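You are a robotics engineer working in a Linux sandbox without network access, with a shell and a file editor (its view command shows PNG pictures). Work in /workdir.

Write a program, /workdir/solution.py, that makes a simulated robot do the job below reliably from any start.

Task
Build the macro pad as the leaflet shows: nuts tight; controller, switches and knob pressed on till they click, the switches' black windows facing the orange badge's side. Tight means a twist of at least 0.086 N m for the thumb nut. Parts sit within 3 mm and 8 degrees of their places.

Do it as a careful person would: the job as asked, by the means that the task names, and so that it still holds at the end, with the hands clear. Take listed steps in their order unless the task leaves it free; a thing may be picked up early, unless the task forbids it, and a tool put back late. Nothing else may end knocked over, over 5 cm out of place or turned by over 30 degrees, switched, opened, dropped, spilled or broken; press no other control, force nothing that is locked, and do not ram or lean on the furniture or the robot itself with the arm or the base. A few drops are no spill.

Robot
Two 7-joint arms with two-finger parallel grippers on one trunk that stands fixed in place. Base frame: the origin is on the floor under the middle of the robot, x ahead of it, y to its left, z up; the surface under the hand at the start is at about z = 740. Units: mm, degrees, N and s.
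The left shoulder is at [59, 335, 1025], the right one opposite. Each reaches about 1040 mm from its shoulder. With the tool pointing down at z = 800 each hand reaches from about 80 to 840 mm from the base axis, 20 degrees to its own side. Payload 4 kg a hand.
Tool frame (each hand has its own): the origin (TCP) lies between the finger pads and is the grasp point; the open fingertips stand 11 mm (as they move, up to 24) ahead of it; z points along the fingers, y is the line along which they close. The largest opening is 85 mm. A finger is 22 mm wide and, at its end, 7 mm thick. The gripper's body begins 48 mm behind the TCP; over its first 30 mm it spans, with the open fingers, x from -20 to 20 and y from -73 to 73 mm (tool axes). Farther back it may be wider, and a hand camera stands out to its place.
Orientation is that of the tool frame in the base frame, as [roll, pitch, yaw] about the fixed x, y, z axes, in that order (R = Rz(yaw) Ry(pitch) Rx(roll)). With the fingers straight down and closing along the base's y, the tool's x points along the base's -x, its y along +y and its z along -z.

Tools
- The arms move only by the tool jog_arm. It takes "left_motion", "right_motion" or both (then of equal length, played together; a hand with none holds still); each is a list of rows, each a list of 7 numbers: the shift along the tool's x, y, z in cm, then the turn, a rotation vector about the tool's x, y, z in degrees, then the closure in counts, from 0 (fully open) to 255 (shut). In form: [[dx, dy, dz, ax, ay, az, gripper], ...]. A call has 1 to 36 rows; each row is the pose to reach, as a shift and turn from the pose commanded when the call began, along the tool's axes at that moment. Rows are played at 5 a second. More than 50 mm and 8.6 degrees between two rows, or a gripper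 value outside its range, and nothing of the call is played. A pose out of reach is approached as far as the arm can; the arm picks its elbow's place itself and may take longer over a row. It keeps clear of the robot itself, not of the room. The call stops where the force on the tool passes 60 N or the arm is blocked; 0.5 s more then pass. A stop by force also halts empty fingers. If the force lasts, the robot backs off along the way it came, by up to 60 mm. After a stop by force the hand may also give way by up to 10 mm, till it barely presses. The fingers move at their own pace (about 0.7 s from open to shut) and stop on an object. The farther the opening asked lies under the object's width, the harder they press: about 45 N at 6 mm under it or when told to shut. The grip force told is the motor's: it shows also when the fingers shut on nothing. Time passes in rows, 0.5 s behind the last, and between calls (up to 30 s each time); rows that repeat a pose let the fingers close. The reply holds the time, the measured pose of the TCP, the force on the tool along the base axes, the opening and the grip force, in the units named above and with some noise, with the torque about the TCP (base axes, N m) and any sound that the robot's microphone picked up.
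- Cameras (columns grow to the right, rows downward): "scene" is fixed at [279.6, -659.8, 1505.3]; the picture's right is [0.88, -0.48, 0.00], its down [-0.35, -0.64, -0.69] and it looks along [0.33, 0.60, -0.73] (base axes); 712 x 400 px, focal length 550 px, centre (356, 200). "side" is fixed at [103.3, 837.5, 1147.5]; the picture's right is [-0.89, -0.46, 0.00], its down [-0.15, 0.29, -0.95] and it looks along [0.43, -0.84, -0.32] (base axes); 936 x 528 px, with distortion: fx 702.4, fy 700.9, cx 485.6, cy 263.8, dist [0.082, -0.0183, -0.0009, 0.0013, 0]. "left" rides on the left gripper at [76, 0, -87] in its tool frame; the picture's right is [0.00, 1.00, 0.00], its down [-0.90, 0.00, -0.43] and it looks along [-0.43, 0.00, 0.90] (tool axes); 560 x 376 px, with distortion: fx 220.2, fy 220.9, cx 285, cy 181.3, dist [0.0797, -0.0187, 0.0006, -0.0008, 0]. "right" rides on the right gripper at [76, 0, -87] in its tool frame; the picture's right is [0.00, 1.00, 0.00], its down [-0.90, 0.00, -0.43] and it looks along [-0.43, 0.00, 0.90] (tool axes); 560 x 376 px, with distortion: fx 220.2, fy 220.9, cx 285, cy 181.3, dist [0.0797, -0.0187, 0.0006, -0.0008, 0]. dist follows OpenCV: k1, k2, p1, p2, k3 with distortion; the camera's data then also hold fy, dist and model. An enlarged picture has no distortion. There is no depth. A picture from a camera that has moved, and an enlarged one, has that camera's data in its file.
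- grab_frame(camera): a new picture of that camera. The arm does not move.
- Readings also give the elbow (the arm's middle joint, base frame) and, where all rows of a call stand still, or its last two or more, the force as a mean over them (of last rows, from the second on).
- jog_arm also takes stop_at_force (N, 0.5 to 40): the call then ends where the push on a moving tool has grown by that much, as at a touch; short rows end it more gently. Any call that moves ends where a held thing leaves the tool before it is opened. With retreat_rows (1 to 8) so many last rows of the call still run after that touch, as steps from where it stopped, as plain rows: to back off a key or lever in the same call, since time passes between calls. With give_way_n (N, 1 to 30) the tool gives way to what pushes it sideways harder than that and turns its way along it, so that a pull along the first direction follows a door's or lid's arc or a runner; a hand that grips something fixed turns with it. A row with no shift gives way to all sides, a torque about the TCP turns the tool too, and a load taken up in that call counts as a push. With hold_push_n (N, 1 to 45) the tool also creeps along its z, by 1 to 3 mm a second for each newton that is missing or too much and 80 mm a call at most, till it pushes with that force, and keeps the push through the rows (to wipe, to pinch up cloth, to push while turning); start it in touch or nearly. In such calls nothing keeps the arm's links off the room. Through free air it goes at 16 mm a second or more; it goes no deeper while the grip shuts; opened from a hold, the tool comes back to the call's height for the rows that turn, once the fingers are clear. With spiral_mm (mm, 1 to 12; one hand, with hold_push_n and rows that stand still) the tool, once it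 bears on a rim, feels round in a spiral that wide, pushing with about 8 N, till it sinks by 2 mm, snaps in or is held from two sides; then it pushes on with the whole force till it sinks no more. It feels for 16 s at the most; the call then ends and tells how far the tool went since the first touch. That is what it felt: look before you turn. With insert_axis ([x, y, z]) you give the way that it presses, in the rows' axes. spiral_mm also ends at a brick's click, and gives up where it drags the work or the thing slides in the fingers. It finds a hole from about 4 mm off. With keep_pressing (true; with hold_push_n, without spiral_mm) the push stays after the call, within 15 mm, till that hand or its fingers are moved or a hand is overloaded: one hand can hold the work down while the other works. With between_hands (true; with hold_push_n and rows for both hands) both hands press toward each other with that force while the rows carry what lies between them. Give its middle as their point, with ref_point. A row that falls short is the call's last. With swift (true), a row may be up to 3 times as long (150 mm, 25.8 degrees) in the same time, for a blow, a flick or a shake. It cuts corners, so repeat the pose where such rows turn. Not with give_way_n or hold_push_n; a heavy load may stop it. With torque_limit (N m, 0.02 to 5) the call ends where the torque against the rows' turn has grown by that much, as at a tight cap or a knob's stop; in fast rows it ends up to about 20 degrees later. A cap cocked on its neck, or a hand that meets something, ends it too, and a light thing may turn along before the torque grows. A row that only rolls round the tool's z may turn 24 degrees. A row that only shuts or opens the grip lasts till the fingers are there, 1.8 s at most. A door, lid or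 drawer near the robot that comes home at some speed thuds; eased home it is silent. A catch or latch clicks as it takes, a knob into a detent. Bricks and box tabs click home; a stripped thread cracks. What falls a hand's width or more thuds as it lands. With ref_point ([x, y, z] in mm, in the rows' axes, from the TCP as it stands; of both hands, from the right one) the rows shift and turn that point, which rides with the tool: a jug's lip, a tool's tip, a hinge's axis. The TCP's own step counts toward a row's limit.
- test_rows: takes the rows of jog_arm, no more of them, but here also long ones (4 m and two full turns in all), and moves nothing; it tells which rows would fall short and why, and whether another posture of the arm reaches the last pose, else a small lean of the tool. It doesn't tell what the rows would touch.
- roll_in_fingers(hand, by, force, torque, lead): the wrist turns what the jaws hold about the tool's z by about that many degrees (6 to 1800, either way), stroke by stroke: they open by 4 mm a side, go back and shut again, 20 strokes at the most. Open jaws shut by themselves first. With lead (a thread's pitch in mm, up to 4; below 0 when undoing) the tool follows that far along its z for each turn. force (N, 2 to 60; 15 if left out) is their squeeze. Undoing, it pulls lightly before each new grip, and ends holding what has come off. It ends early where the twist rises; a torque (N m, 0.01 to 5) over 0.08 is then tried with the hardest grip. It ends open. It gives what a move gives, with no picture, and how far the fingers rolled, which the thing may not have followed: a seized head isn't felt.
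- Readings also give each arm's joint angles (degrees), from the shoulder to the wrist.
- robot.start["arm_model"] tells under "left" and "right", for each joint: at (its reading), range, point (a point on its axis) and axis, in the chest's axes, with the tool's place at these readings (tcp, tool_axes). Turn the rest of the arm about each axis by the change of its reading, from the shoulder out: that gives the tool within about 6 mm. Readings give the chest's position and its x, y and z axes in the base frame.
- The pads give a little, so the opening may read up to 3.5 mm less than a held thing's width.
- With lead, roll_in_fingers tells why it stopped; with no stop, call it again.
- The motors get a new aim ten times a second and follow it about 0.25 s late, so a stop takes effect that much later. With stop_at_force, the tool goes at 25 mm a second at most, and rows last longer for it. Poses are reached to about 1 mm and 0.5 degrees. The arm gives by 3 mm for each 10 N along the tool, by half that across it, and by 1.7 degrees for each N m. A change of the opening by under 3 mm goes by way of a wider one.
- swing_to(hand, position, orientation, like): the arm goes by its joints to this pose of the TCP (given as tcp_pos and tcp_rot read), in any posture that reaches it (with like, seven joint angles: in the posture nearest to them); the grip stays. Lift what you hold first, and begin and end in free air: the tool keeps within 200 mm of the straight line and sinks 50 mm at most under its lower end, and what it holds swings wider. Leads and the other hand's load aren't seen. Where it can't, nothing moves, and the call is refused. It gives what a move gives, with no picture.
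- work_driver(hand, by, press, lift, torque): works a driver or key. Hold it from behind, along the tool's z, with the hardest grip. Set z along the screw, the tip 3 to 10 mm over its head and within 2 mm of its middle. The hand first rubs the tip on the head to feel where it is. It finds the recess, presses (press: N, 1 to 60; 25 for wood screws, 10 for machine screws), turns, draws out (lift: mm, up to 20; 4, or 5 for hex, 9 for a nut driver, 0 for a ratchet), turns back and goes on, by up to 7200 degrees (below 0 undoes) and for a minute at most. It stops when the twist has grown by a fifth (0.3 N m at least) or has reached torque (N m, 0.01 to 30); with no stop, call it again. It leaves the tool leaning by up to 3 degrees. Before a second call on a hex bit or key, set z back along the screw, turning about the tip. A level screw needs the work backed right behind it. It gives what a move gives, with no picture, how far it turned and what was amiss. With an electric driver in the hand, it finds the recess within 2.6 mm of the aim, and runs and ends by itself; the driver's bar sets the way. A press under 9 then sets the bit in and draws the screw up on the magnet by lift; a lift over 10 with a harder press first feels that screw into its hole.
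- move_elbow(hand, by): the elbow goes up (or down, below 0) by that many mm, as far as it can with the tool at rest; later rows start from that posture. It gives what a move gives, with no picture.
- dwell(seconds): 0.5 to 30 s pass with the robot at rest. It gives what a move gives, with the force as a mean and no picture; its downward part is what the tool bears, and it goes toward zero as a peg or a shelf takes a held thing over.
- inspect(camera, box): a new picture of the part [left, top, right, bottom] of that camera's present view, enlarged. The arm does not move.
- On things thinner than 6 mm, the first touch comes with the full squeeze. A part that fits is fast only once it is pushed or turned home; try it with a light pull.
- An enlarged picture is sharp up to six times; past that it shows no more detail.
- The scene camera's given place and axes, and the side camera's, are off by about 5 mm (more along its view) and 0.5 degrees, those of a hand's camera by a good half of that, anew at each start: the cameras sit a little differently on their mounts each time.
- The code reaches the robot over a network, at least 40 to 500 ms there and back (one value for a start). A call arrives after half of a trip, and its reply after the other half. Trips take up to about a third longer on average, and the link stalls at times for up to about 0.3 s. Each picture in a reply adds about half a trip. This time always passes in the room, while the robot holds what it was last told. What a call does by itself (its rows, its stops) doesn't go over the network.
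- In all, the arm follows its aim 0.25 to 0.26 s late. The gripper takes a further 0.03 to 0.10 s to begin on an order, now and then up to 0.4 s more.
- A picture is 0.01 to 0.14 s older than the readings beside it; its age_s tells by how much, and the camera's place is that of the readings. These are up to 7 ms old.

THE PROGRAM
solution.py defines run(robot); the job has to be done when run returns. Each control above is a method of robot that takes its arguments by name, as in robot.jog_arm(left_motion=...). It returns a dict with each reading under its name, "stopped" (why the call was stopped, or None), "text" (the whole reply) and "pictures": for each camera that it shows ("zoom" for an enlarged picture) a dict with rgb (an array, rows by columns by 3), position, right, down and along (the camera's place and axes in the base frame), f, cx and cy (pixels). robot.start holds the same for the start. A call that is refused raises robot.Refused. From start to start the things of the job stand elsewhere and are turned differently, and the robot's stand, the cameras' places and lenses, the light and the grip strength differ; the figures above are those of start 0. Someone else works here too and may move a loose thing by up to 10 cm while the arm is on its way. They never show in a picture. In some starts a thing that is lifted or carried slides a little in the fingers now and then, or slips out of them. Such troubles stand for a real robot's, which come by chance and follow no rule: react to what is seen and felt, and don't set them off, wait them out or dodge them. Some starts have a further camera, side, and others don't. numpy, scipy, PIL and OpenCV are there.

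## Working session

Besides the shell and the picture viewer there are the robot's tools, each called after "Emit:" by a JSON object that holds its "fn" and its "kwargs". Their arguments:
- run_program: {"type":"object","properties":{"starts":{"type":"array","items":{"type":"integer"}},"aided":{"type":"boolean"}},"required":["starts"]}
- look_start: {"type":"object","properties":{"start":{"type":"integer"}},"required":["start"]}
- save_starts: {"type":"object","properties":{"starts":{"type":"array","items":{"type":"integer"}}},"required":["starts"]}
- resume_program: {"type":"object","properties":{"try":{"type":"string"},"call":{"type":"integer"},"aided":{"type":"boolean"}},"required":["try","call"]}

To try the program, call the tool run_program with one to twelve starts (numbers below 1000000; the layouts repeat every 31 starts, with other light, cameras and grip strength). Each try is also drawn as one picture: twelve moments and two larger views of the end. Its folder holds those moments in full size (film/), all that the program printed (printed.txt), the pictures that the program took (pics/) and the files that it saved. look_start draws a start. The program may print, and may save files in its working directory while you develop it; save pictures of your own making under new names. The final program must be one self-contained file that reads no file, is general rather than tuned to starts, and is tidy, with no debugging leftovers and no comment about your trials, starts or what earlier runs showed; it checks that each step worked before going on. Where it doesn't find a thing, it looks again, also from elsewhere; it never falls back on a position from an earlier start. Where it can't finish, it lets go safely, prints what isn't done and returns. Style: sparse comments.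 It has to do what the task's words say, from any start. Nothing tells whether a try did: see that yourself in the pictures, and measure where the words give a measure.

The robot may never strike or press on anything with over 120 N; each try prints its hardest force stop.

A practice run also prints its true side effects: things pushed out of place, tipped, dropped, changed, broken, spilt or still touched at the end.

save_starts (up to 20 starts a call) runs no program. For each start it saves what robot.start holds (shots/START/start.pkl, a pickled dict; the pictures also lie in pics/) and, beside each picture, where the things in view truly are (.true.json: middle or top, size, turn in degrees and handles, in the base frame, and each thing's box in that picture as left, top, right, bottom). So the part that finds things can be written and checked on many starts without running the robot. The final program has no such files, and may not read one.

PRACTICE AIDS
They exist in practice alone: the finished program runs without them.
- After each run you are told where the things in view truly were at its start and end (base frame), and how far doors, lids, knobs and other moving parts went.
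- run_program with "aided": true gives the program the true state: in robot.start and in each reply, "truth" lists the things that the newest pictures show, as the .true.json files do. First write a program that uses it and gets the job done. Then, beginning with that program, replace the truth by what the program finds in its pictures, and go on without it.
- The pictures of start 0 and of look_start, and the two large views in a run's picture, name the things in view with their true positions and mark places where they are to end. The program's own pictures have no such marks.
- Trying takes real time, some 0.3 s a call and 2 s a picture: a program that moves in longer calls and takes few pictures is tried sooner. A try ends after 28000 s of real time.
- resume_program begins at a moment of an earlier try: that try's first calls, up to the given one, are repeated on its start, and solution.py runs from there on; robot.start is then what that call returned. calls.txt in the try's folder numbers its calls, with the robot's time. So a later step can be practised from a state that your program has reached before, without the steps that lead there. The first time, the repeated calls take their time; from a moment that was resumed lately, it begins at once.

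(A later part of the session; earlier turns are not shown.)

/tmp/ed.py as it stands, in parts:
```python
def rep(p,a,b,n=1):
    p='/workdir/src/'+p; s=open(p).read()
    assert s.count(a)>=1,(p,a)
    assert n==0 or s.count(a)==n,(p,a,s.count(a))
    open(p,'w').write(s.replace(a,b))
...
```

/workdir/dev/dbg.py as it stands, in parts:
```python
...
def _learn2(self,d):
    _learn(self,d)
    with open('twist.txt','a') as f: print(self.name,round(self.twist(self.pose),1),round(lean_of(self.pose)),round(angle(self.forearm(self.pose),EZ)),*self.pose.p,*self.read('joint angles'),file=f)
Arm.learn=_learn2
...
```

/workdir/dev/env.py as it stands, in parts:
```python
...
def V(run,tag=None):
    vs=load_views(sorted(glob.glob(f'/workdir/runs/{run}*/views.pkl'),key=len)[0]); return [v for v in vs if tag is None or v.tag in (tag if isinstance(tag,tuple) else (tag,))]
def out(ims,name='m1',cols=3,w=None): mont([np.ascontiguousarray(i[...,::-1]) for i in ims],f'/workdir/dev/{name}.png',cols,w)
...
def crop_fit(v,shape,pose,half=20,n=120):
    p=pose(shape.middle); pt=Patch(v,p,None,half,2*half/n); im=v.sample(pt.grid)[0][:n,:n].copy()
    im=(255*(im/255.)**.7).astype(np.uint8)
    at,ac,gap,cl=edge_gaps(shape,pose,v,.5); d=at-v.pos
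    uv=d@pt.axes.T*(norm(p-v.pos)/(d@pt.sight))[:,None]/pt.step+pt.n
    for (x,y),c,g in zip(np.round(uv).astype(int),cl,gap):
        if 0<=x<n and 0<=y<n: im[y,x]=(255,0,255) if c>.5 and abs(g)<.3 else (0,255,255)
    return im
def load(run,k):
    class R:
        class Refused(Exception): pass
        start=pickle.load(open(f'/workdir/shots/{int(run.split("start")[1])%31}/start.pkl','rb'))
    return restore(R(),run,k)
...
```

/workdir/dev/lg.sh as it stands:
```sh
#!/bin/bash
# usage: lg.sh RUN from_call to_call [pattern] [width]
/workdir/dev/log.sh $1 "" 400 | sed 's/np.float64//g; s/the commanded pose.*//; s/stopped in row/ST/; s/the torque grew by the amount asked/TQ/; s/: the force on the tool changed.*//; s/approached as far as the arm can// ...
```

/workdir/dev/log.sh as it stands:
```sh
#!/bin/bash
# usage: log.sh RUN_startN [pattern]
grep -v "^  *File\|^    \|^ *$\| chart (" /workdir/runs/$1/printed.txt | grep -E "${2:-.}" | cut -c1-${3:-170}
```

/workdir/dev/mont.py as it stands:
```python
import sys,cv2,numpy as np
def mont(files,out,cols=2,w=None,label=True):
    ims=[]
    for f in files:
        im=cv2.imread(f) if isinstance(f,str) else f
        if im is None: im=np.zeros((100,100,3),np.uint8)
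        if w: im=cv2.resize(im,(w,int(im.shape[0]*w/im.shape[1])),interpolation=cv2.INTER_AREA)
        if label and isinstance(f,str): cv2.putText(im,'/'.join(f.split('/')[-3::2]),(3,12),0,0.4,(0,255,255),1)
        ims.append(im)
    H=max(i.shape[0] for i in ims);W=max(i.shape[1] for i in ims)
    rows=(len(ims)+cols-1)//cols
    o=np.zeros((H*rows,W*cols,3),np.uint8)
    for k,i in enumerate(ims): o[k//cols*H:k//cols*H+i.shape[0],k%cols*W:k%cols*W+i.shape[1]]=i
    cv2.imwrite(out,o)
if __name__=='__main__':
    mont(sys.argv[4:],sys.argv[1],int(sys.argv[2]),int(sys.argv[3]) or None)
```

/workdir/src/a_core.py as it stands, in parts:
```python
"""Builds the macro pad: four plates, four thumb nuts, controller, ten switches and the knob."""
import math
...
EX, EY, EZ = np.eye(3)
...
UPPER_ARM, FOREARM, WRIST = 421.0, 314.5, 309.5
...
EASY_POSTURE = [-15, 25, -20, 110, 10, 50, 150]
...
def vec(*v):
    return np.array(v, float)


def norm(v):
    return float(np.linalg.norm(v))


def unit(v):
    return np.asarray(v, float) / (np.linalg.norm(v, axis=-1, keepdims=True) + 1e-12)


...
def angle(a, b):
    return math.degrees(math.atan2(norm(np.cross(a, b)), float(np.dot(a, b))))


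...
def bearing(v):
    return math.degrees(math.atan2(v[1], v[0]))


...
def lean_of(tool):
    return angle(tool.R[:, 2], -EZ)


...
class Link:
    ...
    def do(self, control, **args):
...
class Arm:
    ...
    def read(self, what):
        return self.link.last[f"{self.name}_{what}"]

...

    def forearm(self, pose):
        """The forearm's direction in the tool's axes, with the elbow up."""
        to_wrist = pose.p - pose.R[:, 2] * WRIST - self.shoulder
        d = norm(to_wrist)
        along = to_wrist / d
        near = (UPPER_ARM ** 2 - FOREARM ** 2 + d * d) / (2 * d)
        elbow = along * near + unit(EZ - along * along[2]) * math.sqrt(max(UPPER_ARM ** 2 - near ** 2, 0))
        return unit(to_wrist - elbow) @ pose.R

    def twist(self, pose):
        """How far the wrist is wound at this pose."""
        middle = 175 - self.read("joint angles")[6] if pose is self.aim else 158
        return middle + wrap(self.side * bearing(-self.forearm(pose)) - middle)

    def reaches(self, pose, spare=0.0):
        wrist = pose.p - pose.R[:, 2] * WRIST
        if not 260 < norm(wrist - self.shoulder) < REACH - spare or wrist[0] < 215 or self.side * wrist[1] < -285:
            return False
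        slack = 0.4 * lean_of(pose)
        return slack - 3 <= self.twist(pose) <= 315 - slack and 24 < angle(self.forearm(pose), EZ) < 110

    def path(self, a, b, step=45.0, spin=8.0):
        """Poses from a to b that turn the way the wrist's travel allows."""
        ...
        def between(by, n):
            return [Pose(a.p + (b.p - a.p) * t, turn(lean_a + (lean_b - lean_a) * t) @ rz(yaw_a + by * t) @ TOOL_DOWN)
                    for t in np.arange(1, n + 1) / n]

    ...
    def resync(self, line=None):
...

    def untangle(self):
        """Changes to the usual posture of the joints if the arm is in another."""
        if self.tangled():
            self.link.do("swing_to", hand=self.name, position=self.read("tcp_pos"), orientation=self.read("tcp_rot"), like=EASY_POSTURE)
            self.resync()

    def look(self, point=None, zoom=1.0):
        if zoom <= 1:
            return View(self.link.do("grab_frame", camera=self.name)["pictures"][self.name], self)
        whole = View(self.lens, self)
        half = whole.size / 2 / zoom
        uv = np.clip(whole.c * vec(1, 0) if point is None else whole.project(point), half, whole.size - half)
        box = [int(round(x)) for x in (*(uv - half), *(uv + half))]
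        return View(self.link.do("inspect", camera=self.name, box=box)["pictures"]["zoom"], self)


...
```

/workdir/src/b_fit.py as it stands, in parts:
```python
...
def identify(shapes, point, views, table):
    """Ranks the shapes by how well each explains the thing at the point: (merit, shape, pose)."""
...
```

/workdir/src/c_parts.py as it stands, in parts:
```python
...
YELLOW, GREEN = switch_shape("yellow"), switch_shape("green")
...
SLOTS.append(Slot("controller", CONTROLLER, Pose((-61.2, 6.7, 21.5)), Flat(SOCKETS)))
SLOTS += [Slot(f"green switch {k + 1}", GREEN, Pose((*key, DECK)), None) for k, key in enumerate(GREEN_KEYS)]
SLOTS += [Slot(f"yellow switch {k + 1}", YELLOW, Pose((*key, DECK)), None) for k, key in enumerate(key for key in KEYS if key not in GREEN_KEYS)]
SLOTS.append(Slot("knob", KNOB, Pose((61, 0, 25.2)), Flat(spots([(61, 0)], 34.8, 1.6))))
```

```bash
cd /workdir && python3 - <<'E'
import pickle,numpy as np
s=pickle.load(open('/workdir/shots/9/start.pkl','rb'))
import pprint
for h in ('left','right'):
    m=s['arm_model'][h]
    pprint.pprint(m,width=200)
print(s.keys())
E
sed -n 1,267p src/d_chart.py | grep -n "class Clutter" ; sed -n '/class Clutter/,$p' src/d_chart.py
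```

```text
{'at': [-15.95, 38.46, -61.95, 82.05, 33.92, 79.56, 133.17],
 'axis': [[0.0, 0.0, -1.0], [-0.2747, 0.9615, 0.0], [0.598, 0.1709, 0.7831], [0.5353, 0.6421, -0.5488], [0.6736, -0.7165, -0.1814], [0.7286, 0.6849, -0.0001], [-0.0001, -0.0001, -1.0]],
 'point': [[60.0, 330.0, -128.4], [58.5, 335.2, 0.0], [182.6, 377.2, 164.7], [305.0, 409.1, 333.0], [442.0, 255.7, 298.7], [513.2, 179.6, 279.5], [513.0, 179.5, 112.0]],
 'range': [[-175.0, 175.0], [-126.0, 126.0], [-175.0, 175.0], [2.0, 145.0], [-175.0, 175.0], [-117.0, 117.0], [-175.0, 175.0]],
 'slides': [False, False, False, False, False, False, False],
 'tcp': [513.0, 179.5, -30.0],
 'tool_axes': [[-1.0, -0.0011, 0.0002], [-0.0011, 1.0, -0.0001], [-0.0001, -0.0001, -1.0]]}
{'at': [-33.48, 30.92, -72.99, 80.74, 29.46, 89.36, 142.74],
 'axis': [[0.0, 0.0, 1.0], [0.5516, 0.8341, 0.0], [-0.4286, 0.2834, -0.8579], [-0.5229, 0.6965, 0.4913], [-0.7962, -0.605, 0.0103], [-0.605, 0.7962, -0.0005], [-0.0011, -0.0002, 1.0]],
 'point': [[60.0, -330.0, -128.4], [57.0, -334.5, 0.0], [143.7, -399.4, 180.5], [230.5, -454.6, 364.1], [393.1, -324.1, 365.1], [477.4, -259.9, 364.0], [477.4, -259.7, 196.5]],
 'range': [[-175.0, 175.0], [-126.0, 126.0], [-175.0, 175.0], [2.0, 145.0], [-175.0, 175.0], [-117.0, 117.0], [-175.0, 175.0]],
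 'slides': [False, False, False, False, False, False, False],
 'tcp': [477.6, -259.7, 54.5],
 'tool_axes': [[-1.0, 0.0005, -0.0011], [0.0005, 1.0, 0.0002], [0.0011, 0.0002, -1.0]]}
dict_keys(['stopped', 'text', 'time', 'left_tcp_pos', 'left_tcp_rot', 'left_ft_force', 'left_ft_torque', 'left_opening', 'left_grip_force', 'left_joint angles', 'left_elbow', 'right_tcp_pos', 'right_tcp_rot', 'right_ft_force', 'right_ft_torque', 'right_opening', 'right_grip_force', 'right_joint angles', 'right_elbow', 'chest position', 'chest axes', 'pictures', 'arm_model'])
238:class Clutter:
class Clutter:
    """Rough heights of whatever lies round a part, from pictures taken from above."""

    def __init__(self, views, corners, table, half):
        self.table = table
        self.grid = level_grid(corners.mean(0), table + 9, 1.0, 2 * half + 1)
        self.height = np.zeros(self.grid.shape[:2])
        self.vivid = np.zeros(self.grid.shape[:2], bool)
        nearest = np.full(self.height.shape, np.inf)
        for view in views:
            scale = pixels_per_mm(view)
            own = cv2.fillConvexPoly(np.zeros(view.rgb.shape[:2], np.uint8), cv2.convexHull(view.project(corners).astype(np.int32)), 1)
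            vivid = np.max([paint_map(view, colour) for colour in ("brass", "green", "red")], 0) > 0.5
            vivid = grow(shrink(vivid, int(scale)), int(2 * scale))
            tall = vivid | grow(shrink(dark_mask(view), int(3 * scale)), int(3 * scale))
            image = np.dstack([np.where(tall, 16, 11 * np.clip((edge_map(view) - 0.035) / 0.04, 0, 1)), vivid])
            image[grow(own, int(2.6 * scale))] = 0
            seen, inside = view.sample(self.grid, image.astype(np.float32))
            away = np.where(inside > 2, np.linalg.norm((self.grid - view.pos)[..., :2], axis=2), np.inf)
            better = away < nearest
            nearest[better], self.height[better], self.vivid[better] = away[better], seen[better, 0], seen[better, 1] > 0.5

    def add_plate(self, pose, top):
        surface = pose.p[2] - self.table + top - (self.grid - pose.p)[..., :2] @ pose.R[:2, 2]
        self.height = np.where(beyond(pose, self.grid) < 1, surface + 8 * self.vivid, self.height)

    def cost(self, points):
        """How deep these points sink into other things, on average."""
        index = np.clip(np.round(points[:, :2] - self.grid[0, 0, :2]).astype(int), 0, len(self.height) - 1)
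        return float(np.clip(self.height[tuple(index.T)] + self.table - points[:, 2], 0, 6).mean())
```

```bash
cd /workdir && dev/lg.sh 028_start5 733 1020 "examined|grip|set down|TROUBLE|held|stray" 175 | sed 's/((\([0-9.]*\)),/(\1/g; s/yellow switch/Y/g; s/green switch/G/g; s/thumb nut/N/g'
```

```text
[737 1426s] examined [ 638.48 -166.23 749.9 ] [(0.93 'Y')] <[ 638.88 -166.81 747.9 ] tilt 30.6 yaw -37.9> views 171
[737 1426s] grip right final cost 0.0 40.92 lean 30.64 at [0. 0. 3.] crowd 0.21
[743 1442s] held [-0.49 -0.01 -0.02] tilt 0.71 score 0.95 agree 0.98 view 173
[754 1454s] examined [ 479.83 -119.9 749.9 ] [(0.85 'Y'), (0.25 'G')] <[ 479.45 -119.87 748.53] tilt 137.9 yaw 98.5> views 175
[754 1454s] grip right moving cost 61.64 62.79 lean 38.01 at [0. 0. 0.4] crowd 0.0
[761 1476s] set down 0.41 lean 25.0 opening 15.5
[769 1501s] examined [432.92 -65.79 749.9 ] [(0.91 'Y')] <[434.06 -69.26 747.52] tilt 71.2 yaw 13.2> views 177
[769 1501s] grip right moving cost 30.8 32.79 lean 20.0 at [0. 0. 0.4] crowd 0.0
[775 1516s] set down 0.87 lean 43.0 opening 15.3
[781 1523s] examined [424.47 -51.07 749.9 ] [(0.89 'Y'), (0.21 'G')] <[424.45 -50.99 748.6 ] tilt 138.3 yaw 29.2> views 179
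[781 1523s] grip right moving cost 62.02 62.86 lean 20.0 at [0. 0. 0.4] crowd 0.0
[787 1538s] set down 1.43 lean 43.0 opening 15.7
[793 1545s] examined [400.29 -54.77 749.9 ] [(0.85 'Y'), (0.2 'G')] <[400.2 -54.88 748.62] tilt 138.4 yaw 28.9> views 181
[793 1545s] grip right moving cost 62.01 62.81 lean 20.01 at [0. 0. 0.4] crowd 0.0
[799 1561s] set down 1.62 lean 43.0 opening 15.1
[805 1568s] examined [388.99 -49.75 749.9 ] [(0.86 'Y'), (0.23 'G')] <[388.96 -49.8 748.5 ] tilt 138.4 yaw 30.6> views 183
[805 1568s] grip right moving cost 62.01 62.78 lean 20.0 at [0. 0. 0.4] crowd 0.0
[811 1584s] set down 2.08 lean 43.0 opening 15.5
[817 1592s] examined [388.72 -49.37 749.9 ] [(0.87 'Y'), (0.23 'G')] <[388.68 -49.37 748.52] tilt 138.5 yaw 30.1> views 185
[817 1592s] grip right moving cost 62.01 62.78 lean 20.0 at [0. 0. 0.4] crowd 0.0
[823 1608s] set down 1.7 lean 43.0 opening 15.8
[829 1615s] examined [387.68 -49.28 749.9 ] [(0.86 'Y'), (0.26 'G')] <[387.78 -49.36 748.74] tilt 138.6 yaw 29.6> views 187
[829 1615s] grip right moving cost 62.0 62.78 lean 20.0 at [0. 0. 0.4] crowd 0.0
[835 1629s] set down 1.75 lean 43.0 opening 15.5
[837 1632s] TROUBLE the Y 8 did not go into its place
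[867 1664s] examined [375.9 -43.37 749.9 ] [(0.84 'Y'), (0.2 'G')] <[376.05 -43.32 747.65] tilt 137.8 yaw 29.1> views 204
[867 1664s] grip left moving cost 73.02 75.96 lean 0.17 at [0. 0. 0.4] crowd 0.0
[874 1681s] set down 0.01 lean 26.0 opening 15.8
[880 1688s] examined [433.29 -68.68 749.9 ] [(0.87 'Y'), (0.23 'G')] <[433.49 -68.22 747.34] tilt 109.8 yaw 15.4> views 206
[880 1688s] grip left moving cost 58.21 58.5 lean 0.28 at [0. 0. 0.4] crowd 0.0
[886 1703s] set down 1.4 lean 35.0 opening 15.6
[892 1709s] examined [434.94 -61.22 749.9 ] [(0.89 'Y'), (0.28 'G')] <[434.95 -60.86 748.36] tilt 137.4 yaw -1.4> views 208
[892 1709s] grip left moving cost 61.98 65.33 lean 20.0 at [0. 0. 0.4] crowd 0.0
[901 1734s] set down 1.81 lean 43.0 opening 16.0
[907 1741s] examined [430.11 -74.32 749.9 ] [(0.88 'Y'), (0.19 'G')] <[430.07 -74.56 747.74] tilt 137.9 yaw 149.0> views 210
[907 1741s] grip left moving cost 59.86 60.46 lean 30.0 at [0. 0. 0.4] crowd 0.0
[913 1756s] set down -0.35 lean 31.0 opening 15.3
[919 1763s] examined [432.41 -75.63 749.9 ] [(0.89 'Y'), (0.17 'G')] <[432.41 -75.82 747.89] tilt 138.2 yaw 166.2> views 212
[919 1763s] grip left moving cost 59.8 60.24 lean 30.0 at [0. 0. 0.4] crowd 0.0
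[925 1778s] set down 0.26 lean 34.0 opening 15.4
[931 1785s] examined [432.6 -69.56 749.9 ] [(0.89 'Y')] <[434.64 -66.57 746.63] tilt 71.5 yaw 149.9> views 214
[931 1785s] grip left moving cost 30.86 31.34 lean 20.01 at [0. 0. 0.4] crowd 0.0
[937 1800s] set down 0.98 lean 43.0 opening 15.6
[943 1807s] examined [423.93 -84.95 749.9 ] [(0.9 'Y'), (0.21 'G')] <[423.88 -84.97 748.06] tilt 138.4 yaw 148.2> views 216
[943 1807s] grip left moving cost 59.89 60.52 lean 30.0 at [0. 0. 0.4] crowd 0.0
[949 1822s] set down 0.78 lean 34.0 opening 15.9
[951 1824s] TROUBLE the Y 8 did not go into its place
[981 1857s] examined [429.44 -75.08 749.9 ] [(0.84 'Y'), (0.18 'G')] <[429.69 -75.39 748.09] tilt 138.7 yaw 153.9> views 233
[981 1857s] grip left moving cost 60.08 62.25 lean 30.03 at [0. 0. 0.4] crowd 0.0
[987 1874s] set down 0.0 lean 34.0 opening 15.6
[993 1883s] examined [486.99 -94.65 749.9 ] [(0.93 'Y')] <[487.79 -90.98 746.61] tilt 71.1 yaw 166.1> views 235
[993 1883s] grip left moving cost 30.77 32.39 lean 20.01 at [0. 0. 0.4] crowd 0.0
[999 1900s] set down 0.14 lean 46.0 opening 15.5
[1005 1910s] examined [486.37 -90.94 749.9 ] [(0.89 'Y')] <[486.54 -89.42 747.31] tilt 28.5 yaw 163.4> views 237
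[1005 1910s] grip left final cost 0.0 7.76 lean 28.51 at [0. 0. 3.] crowd 0.08
[1011 1922s] held [0.23 0.05 0.01] tilt 0.78 score 0.96 agree 1.0 view 239
```

```bash
cd /workdir/dev && cat exams.py; cat > t.py <<'E'
exec(open('/workdir/dev/env.py').read())
vs=V('028_start5')
ims=[]
for n,p in ((175,(479.83,-119.9)),(177,(432.92,-65.79)),(179,(424.47,-51.07)),(181,(400.29,-54.77)),(183,(388.99,-49.75)),(206,(433.29,-68.68))):
    pt=vec(*p,749.9)
    r=identify([YELLOW],pt,[vs[n],vs[n+1]],739.9)
    s,_,pose=r[0]
    print(n,s,pose,pose.R[:,2])
    for k in (0,1):
        ims.append(crop_fit(vs[n+k],YELLOW,pose,16,240))
out(ims,cols=6,w=240)
E
python3 t.py; grep -n "" ../runs/028_start5/twist.txt | tail -150 | head -5
```

```text
import re
def exams(run):
    vs=V(run); out=[]
    for l in open(sorted(glob.glob(f'/workdir/runs/{run}*/printed.txt'),key=len)[0]):
        m=re.search(r"examined \[(.*?)\] \[\((?:np.float64\()?([-\d.]+)\)?, '(.*?)'\).*<\[(.*?)\] tilt ([\d.]+) yaw ([-\d.]+)> views (\d+)",l)
        if m:
            k=int(m[7]); out.append(dict(point=np.array(m[1].split(),float),score=float(m[2]),shape={s.name:s for s in SHAPES}[m[3]],p=np.array(m[4].split(),float),tilt=float(m[5]),yaw=float(m[6]),views=vs[k:k+2],k=k,run=run))
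    return out
175 0.8557278308355756 <[ 479.42 -119.89  748.46] tilt 138.2 yaw 104.1> [-0.66 -0.12 -0.75]
177 0.9085819511837836 <[434.08 -69.28 747.52] tilt 71.4 yaw 13.2> [-0.22  0.92  0.32]
179 0.8923018661743806 <[424.45 -50.99 748.6 ] tilt 138.3 yaw 29.2> [-0.33  0.58 -0.75]
181 0.8479660581651967 <[400.2  -54.88 748.6 ] tilt 138.3 yaw 28.8> [-0.33  0.58 -0.75]
183 0.8571383247458834 <[388.96 -49.81 748.5 ] tilt 138.4 yaw 30.6> [-0.34  0.57 -0.75]
206 0.8766123711107721 <[433.49 -68.22 747.32] tilt 109.9 yaw 15.1> [-0.25  0.91 -0.34]
301:right 48.7 0 48 502.2 -93.1 828.1 14.9 42.0 -21.3 91.8 18.4 49.8 116.6
302:right 58.7 0 42 407.5 -56.1 828.3 23.3 36.3 -21.7 104.1 18.5 43.2 104.9
303:right 137.4 20 55 429.1 -61.2 793.9 49.8 45.4 4.5 93.2 16.8 54.0 45.7
304:right 137.9 20 54 430.5 -61.2 782.2 49.5 46.7 4.3 93.3 17.1 52.7 45.2
305:right 32.6 43 60 441.5 -81.1 779.8 -13.7 59.6 -35.3 96.5 -14.1 46.4 120.9
```

View /workdir/dev/m1.png

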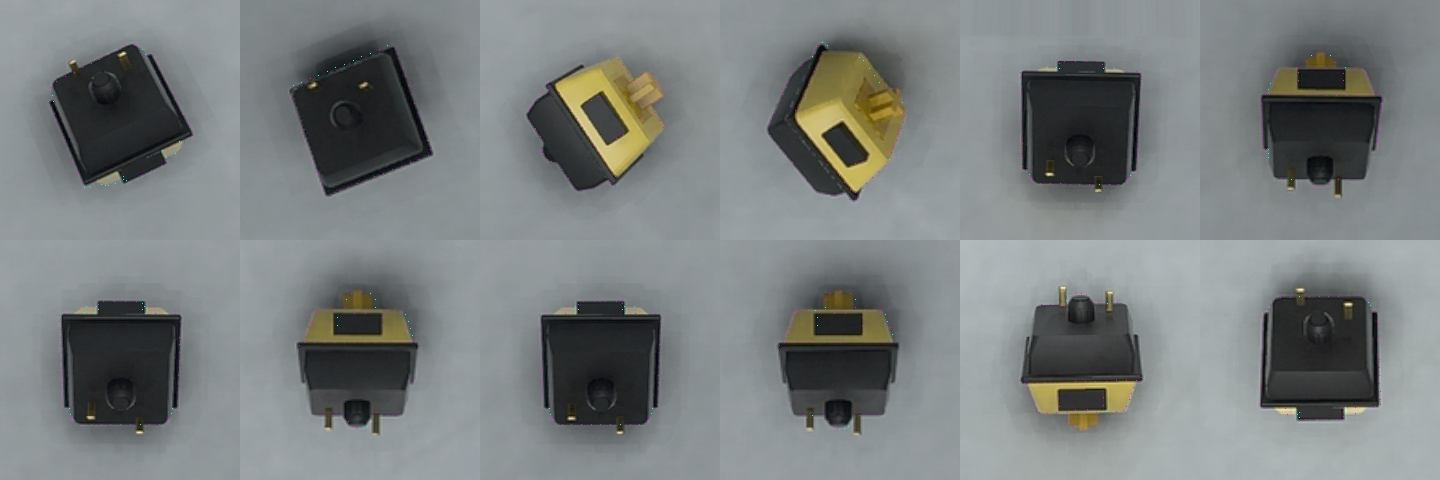

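```bash
cd /workdir && python3 - <<'E'
import re,glob,os
for d in sorted(glob.glob('runs/02[5-8]_start*')):
    L=open(d+'/printed.txt').read().split('\n')
    cur=None; pend=None; res=[]
    for l in L:
        m=re.search(r"examined \[(.*?)\] \[\((?:np.float64\()?([-\d.]+)\)?, '(.*?)'\).*<\[(.*?)\] tilt ([\d.]+) yaw ([-\d.]+)>",l)
        if m:
            cur=(m[3],float(m[5]),[float(x) for x in m[4].split()])
            if pend and pend[0]==cur[0]:
                res.append(f"{pend[0][:6]} {pend[1]:.0f} z{pend[6]:.0f} pick {pend[2]} rel {pend[3]} h {pend[4]} o {pend[5]} -> {cur[1]:.0f}")
            pend=None
        m=re.search(r"grip \w+ (\w+) cost ([\d.]+) .* lean ([\d.]+)",l)
        if m: g=(m[1][0]+'%.0f'%float(m[3]))
        m=re.search(r"set down ([-\d.]+) lean ([\d.]+) opening ([\d.]+)",l)
        if m and cur: pend=(cur[0],cur[1],g,int(float(m[2])),float(m[1]),m[3],cur[2][2])
    res=[r for r in res if 'yellow' in r or 'green' in r]
    if res and '028_start5' not in d: print(os.path.basename(d)); print('\n'.join('   '+r for r in res))
E
```

```text
025_start3
   green  0 z749 pick m38 rel 37 h -0.1 o 15.5 -> 0
   yellow 0 z748 pick m12 rel 12 h 0.0 o 15.7 -> 0
   yellow 0 z748 pick m0 rel 0 h 0.1 o 15.4 -> 0
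   yellow 0 z749 pick m12 rel 11 h 0.0 o 14.4 -> 0
   yellow 29 z748 pick m1 rel 29 h 0.35 o 15.7 -> 0
027_start1
   green  109 z747 pick m43 rel 46 h 4.05 o 16.5 -> 29
   green  110 z752 pick m12 rel 38 h 2.37 o 15.5 -> 109
   green  109 z748 pick m30 rel 52 h 1.03 o 15.7 -> 28
   green  70 z747 pick m20 rel 38 h 0.52 o 15.6 -> 138
   green  138 z748 pick m30 rel 52 h 1.73 o 15.7 -> 138
   green  138 z749 pick m30 rel 52 h 1.58 o 15.8 -> 138
   green  138 z748 pick m30 rel 52 h 1.95 o 15.4 -> 138
   green  138 z748 pick m30 rel 46 h 2.89 o 16.0 -> 138
   green  138 z749 pick m30 rel 52 h 2.11 o 15.5 -> 138
   green  138 z748 pick m30 rel 46 h 1.73 o 15.8 -> 98
   green  153 z748 pick m23 rel 52 h 1.66 o 15.8 -> 71
   green  71 z748 pick m20 rel 50 h 1.36 o 15.5 -> 0
   green  78 z766 pick m20 rel 52 h -0.41 o 16.1 -> 162
   yellow 0 z752 pick m12 rel 11 h -3.05 o 15.1 -> 29
   yellow 29 z748 pick m20 rel 49 h 1.47 o 15.4 -> 0
   yellow 109 z748 pick m35 rel 39 h 2.78 o 15.9 -> 109
   yellow 109 z747 pick m38 rel 39 h 5.06 o 15.6 -> 29
   yellow 29 z748 pick m0 rel 28 h -0.07 o 15.6 -> 0
027_start10
   yellow 108 z755 pick m38 rel 52 h 1.03 o 15.4 -> 29
   yellow 109 z747 pick m39 rel 46 h 5.2 o 15.9 -> 29
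   yellow 27 z769 pick m10 rel 27 h -0.19 o 15.6 -> 26
   yellow 109 z747 pick m20 rel 46 h 2.33 o 15.5 -> 138
   yellow 138 z748 pick m30 rel 52 h 1.54 o 15.6 -> 109
   yellow 109 z747 pick m31 rel 52 h -0.12 o 15.9 -> 28
   yellow 139 z748 pick m15 rel 46 h 2.1 o 15.6 -> 139
   yellow 139 z748 pick m30 rel 52 h 2.04 o 15.4 -> 139
   yellow 139 z748 pick m30 rel 52 h 1.31 o 15.6 -> 109
   yellow 109 z747 pick m38 rel 52 h 0.72 o 15.4 -> 29
028_start1
   green  108 z748 pick m45 rel 35 h 1.78 o 16.4 -> 30
   green  110 z752 pick m12 rel 23 h 0.58 o 15.5 -> 71
   green  71 z748 pick m20 rel 35 h 0.66 o 15.6 -> 29
   yellow 0 z752 pick m12 rel 11 h -1.94 o 15.3 -> 30
028_start13
   yellow 0 z749 pick m12 rel 13 h -0.24 o 15.7 -> 0
   yellow 71 z747 pick m30 rel 26 h 1.06 o 15.8 -> 108
   yellow 108 z748 pick m38 rel 52 h 0.35 o 15.5 -> 109
   yellow 109 z747 pick m32 rel 52 h 0.52 o 16.4 -> 29
   yellow 109 z748 pick m38 rel 52 h 0.36 o 15.6 -> 109
   yellow 109 z747 pick m38 rel 52 h 0.69 o 15.6 -> 109
   yellow 109 z747 pick m31 rel 52 h 0.53 o 16.5 -> 29
   yellow 110 z747 pick m0 rel 1 h -0.89 o 16.3 -> 110
   yellow 110 z747 pick m31 rel 52 h 0.6 o 15.3 -> 29
   yellow 0 z749 pick m22 rel 13 h -0.03 o 14.2 -> 30
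   yellow 30 z747 pick m1 rel 22 h 0.07 o 15.8 -> 29
   yellow 29 z747 pick m0 rel 25 h -0.01 o 15.4 -> 0
028_start9
   green  109 z748 pick m27 rel 52 h 1.07 o 16.4 -> 110
   green  110 z746 pick m38 rel 49 h 1.21 o 15.5 -> 29
   yellow 110 z750 pick m43 rel 43 h 2.47 o 16.4 -> 28
   yellow 27 z748 pick m4 rel 26 h -0.47 o 15.7 -> 0
   yellow 0 z748 pick m0 rel 1 h -0.21 o 15.7 -> 0
```

```bash
cd /workdir && f(){ dev/lg.sh $1 $2 $3 "examined|grip|took|set down|TROUBLE|held|stray|SLIP" 175 | sed 's/((\([0-9.]*\)),/(\1/g; s/yellow switch/Y/g; s/green switch/G/g; s/thumb nut/N/g'; echo; }; f 028_start5 570 622; f 028_start5 660 712; f 028_start1 612 660;  f 028_start9 730 780; f 028_start13 265 312
```

```text
[571 1182s] set down -0.38 lean 52.0 opening 16.5
[577 1191s] examined [487.96 -90.95 749.9 ] [(0.95 'Y')] <[488.68 -91.56 748.01] tilt 29.5 yaw 126.5> views 123
[577 1191s] grip right final cost 0.0 4.92 lean 29.5 at [0. 0. 3.] crowd 0.0
[581 1202s] took False -0.05 opening 0.1 force 19.1 off [-0.39 0.49 -0.87]
[583 1204s] TROUBLE the fingers did not get the Y
[614 1242s] examined [722.82 -84.94 749.9 ] [(0.93 'Y')] <[723. -84.93 751.53] tilt 21.1 yaw 46.9> views 140
[614 1242s] grip right final cost 0.0 2.46 lean 21.11 at [0. 0. 3.] crowd 0.0
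[617 1252s] took False -0.41 opening 12.0 force 24.1 off [ 0.19 -0.06 -0.04]
[620 1258s] held [-0.55 0.23 -0.03] tilt 0.57 score 0.91 agree 0.97 view 142

[669 1328s] examined [ 637. -168.69 749.9 ] [(0.96 'Y')] <[ 637.46 -169.07 747.87] tilt 28.7 yaw -36.6> views 150
[669 1328s] grip right final cost 0.0 25.85 lean 28.74 at [0. 0. 3.] crowd 0.25
[672 1340s] took True 1.44 opening 3.9 force 20.3 off [-0.03 1.03 -3.34]
[674 1342s] TROUBLE the fingers did not get the Y
[705 1380s] examined [633.58 -43.71 749.9 ] [(1.01 'Y')] <[633.77 -43.7 747.97] tilt 0.0 yaw -16.9> views 167
[705 1380s] grip right final cost 0.0 5.28 lean 0.0 at [0. 0. 3.] crowd 0.0
[708 1385s] took False -0.23 opening 11.8 force 24.0 off [-0.32 0.41 0.23]
[712 1392s] held [-0.08 0.16 -0.01] tilt 0.8 score 0.85 agree 0.89 view 169

[617 1334s] examined [ 509.24 -155.76 749.7 ] [(0.95 'Y')] <[ 509.48 -155.73 749.05] tilt 0.1 yaw -77.0> views 137
[617 1334s] grip right final cost 0.0 4.44 lean 0.0 at [0. 0. 3.] crowd 0.0
[621 1342s] took False 0.17 opening 4.0 force 21.1 off [ 0.61 0.59 -3.17]
[623 1345s] TROUBLE the fingers did not get the Y
[654 1386s] examined [ 509.43 -155.96 749.7 ] [(0.91 'Y')] <[ 509.66 -155.93 748.38] tilt 0.0 yaw -76.9> views 154
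[654 1386s] grip right final cost 0.0 24.44 lean 0.0 at [0. 0. 3.] crowd 0.0
[657 1393s] took False -0.33 opening 11.8 force 24.9 off [ 0.23 -0.83 0.33]
[660 1398s] held [ 0.04 -0.11 -0.01] tilt 0.65 score 0.94 agree 0.97 view 156

[734 1522s] examined [ 543.63 -371.73 749.7 ] [(0.87 'Y'), (0.17 'G')] <[ 544.7 -372.59 746.53] tilt 117.6 yaw 140.9> views 204
[734 1522s] grip right moving cost 43.81 75.94 lean 38.88 at [0. 0. 0.4] crowd 0.37
[736 1534s] took True 3.51 opening 24.0 force 0.1 off [-1.71 0.6 -3.13]
[738 1536s] TROUBLE the fingers did not get the Y
[765 1570s] stray [-25.09 -39.33 10. ] {'N': 0.15, 'Y': (0.72), 'G': (0.0)}
[769 1575s] examined [418.97 108.48 749.7 ] [(0.87 'Y')] <[419.77 108.21 747.52] tilt 27.2 yaw -32.9> views 221
[769 1575s] grip left moving cost 37.21 40.6 lean 3.6 at [0. 0. 0.4] crowd 0.0
[774 1589s] took False 0.54 opening 15.7 force 22.0 off [-0.31 -0.99 -0.53]
[777 1595s] set down -0.47 lean 26.0 opening 15.7

[265 448s] examined [ 470.45 -111.53 749.7 ] [(0.68 'N'), (0.59 'Y')] <[ 470.14 -105.22 742.87] tilt 43.7 yaw 21.0> views 87
[269 459s] examined [519.57 -82.06 749.7 ] [(0.94 'N')] <[519.53 -81.73 739.28] tilt 0.2 yaw -0.1> views 89
[269 459s] grip left moving cost 77.44 77.72 lean 20.0 at [0. 0. 7.5] crowd 0.0
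[272 466s] took False -0.54 opening 4.9 force 0.0 off [-0.03 0.03 0.06]
[274 468s] TROUBLE the fingers did not get the N
[304 507s] examined [424.18 -72.68 749.7 ] [(0.87 'N')] <[424.62 -72.45 740.17] tilt 0.2 yaw -9.7> views 106
[304 507s] grip left final cost 0.0 2.49 lean 0.0 at [0. 0. 5.5] crowd 0.0
[310 518s] took False 0.63 opening 16.3 force 41.5 off [-0.54 -0.46 -0.63]
```

```bash
cd /workdir/dev && cat ed.py mk.sh && cat > e.py <<'E'
from ed import *
# --- wrist: stay on the usual side of the singularity
between('a_core.py','    def forearm(self, pose):','    def twist(self, pose):','''    def limbs(self, pose):
        """The directions of the upper arm and of the forearm in the tool's axes, with the elbow up."""
        to_wrist = pose.p - pose.R[:, 2] * WRIST - self.shoulder
        d = norm(to_wrist)
        along = to_wrist / d
        near = (UPPER_ARM ** 2 - FOREARM ** 2 + d * d) / (2 * d)
        elbow = along * near + unit(EZ - along * along[2]) * math.sqrt(max(UPPER_ARM ** 2 - near ** 2, 0))
        return unit([elbow, to_wrist - elbow]) @ pose.R

''')
rep('a_core.py',"bearing(-self.forearm(pose))","bearing(-self.limbs(pose)[1])")
rep('a_core.py','''        slack = 0.4 * lean_of(pose)
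        return slack - 3 <= self.twist(pose) <= 315 - slack and 24 < angle(self.forearm(pose), EZ) < 110
''','''        slack, (upper, fore) = 0.4 * lean_of(pose), self.limbs(pose)
        inward = unit(fore * (upper @ fore) - upper)[2]
        return slack - 3 <= self.twist(pose) <= 315 - slack and 24 < angle(fore, EZ) < 110 and inward > 0.2
''')
between('a_core.py','    def untangle(self):','    def look(self','''    def swing_to(self, pose):
        """Goes there by the joints, ending in their usual posture."""
        turned = Rotation.from_matrix(pose.R).as_euler("xyz", degrees=True)
        self.link.do("swing_to", hand=self.name, position=pose.p.tolist(), orientation=turned.tolist(), like=EASY_POSTURE)
        self.resync()

''')
rep('dbg.py',"self.forearm(self.pose)","self.limbs(self.pose)[1]") if False else None
E
grep -n "forearm\|untangle\|tangled" ../src/*.py *.py | grep -v "^e.py"
```

```text
def rep(p,a,b,n=1):
    p='/workdir/src/'+p; s=open(p).read()
    assert s.count(a)>=1,(p,a)
    assert n==0 or s.count(a)==n,(p,a,s.count(a))
    open(p,'w').write(s.replace(a,b))
def between(p,a,b,new):
    p='/workdir/src/'+p; s=open(p).read()
    i=s.index(a); j=s.index(b,i+1)
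    open(p,'w').write(s[:i]+new+s[j:])
#!/bin/bash
cd /workdir; cat src/*.py dev/dbg.py "$@" > solution.py; python3 -m pyflakes solution.py 2>/dev/null | head; python3 -c "import ast;ast.parse(open('/workdir/solution.py').read())"
../src/a_core.py:260:    def forearm(self, pose):
../src/a_core.py:261:        """The forearm's direction in the tool's axes, with the elbow up."""
../src/a_core.py:272:        return middle + wrap(self.side * bearing(-self.forearm(pose)) - middle)
../src/a_core.py:279:        return slack - 3 <= self.twist(pose) <= 315 - slack and 24 < angle(self.forearm(pose), EZ) < 110
../src/a_core.py:366:    def tangled(self):
../src/a_core.py:370:    def untangle(self):
../src/a_core.py:372:        if self.tangled():
../src/f_hands.py:63:        if arm.tangled():
../src/f_hands.py:65:            arm.untangle()
../src/f_hands.py:93:            arm.untangle()
dbg.py:136:    with open('twist.txt','a') as f: print(self.name,round(self.twist(self.pose),1),round(lean_of(self.pose)),round(angle(self.forearm(self.pose),EZ)),*self.pose.p,*self.read('joint angles'),file=f)
mock.py:22:                st=norm(q.p-q.R[:,2]*WRIST-arm.shoulder); b=angle(arm.forearm(q),EZ)
```

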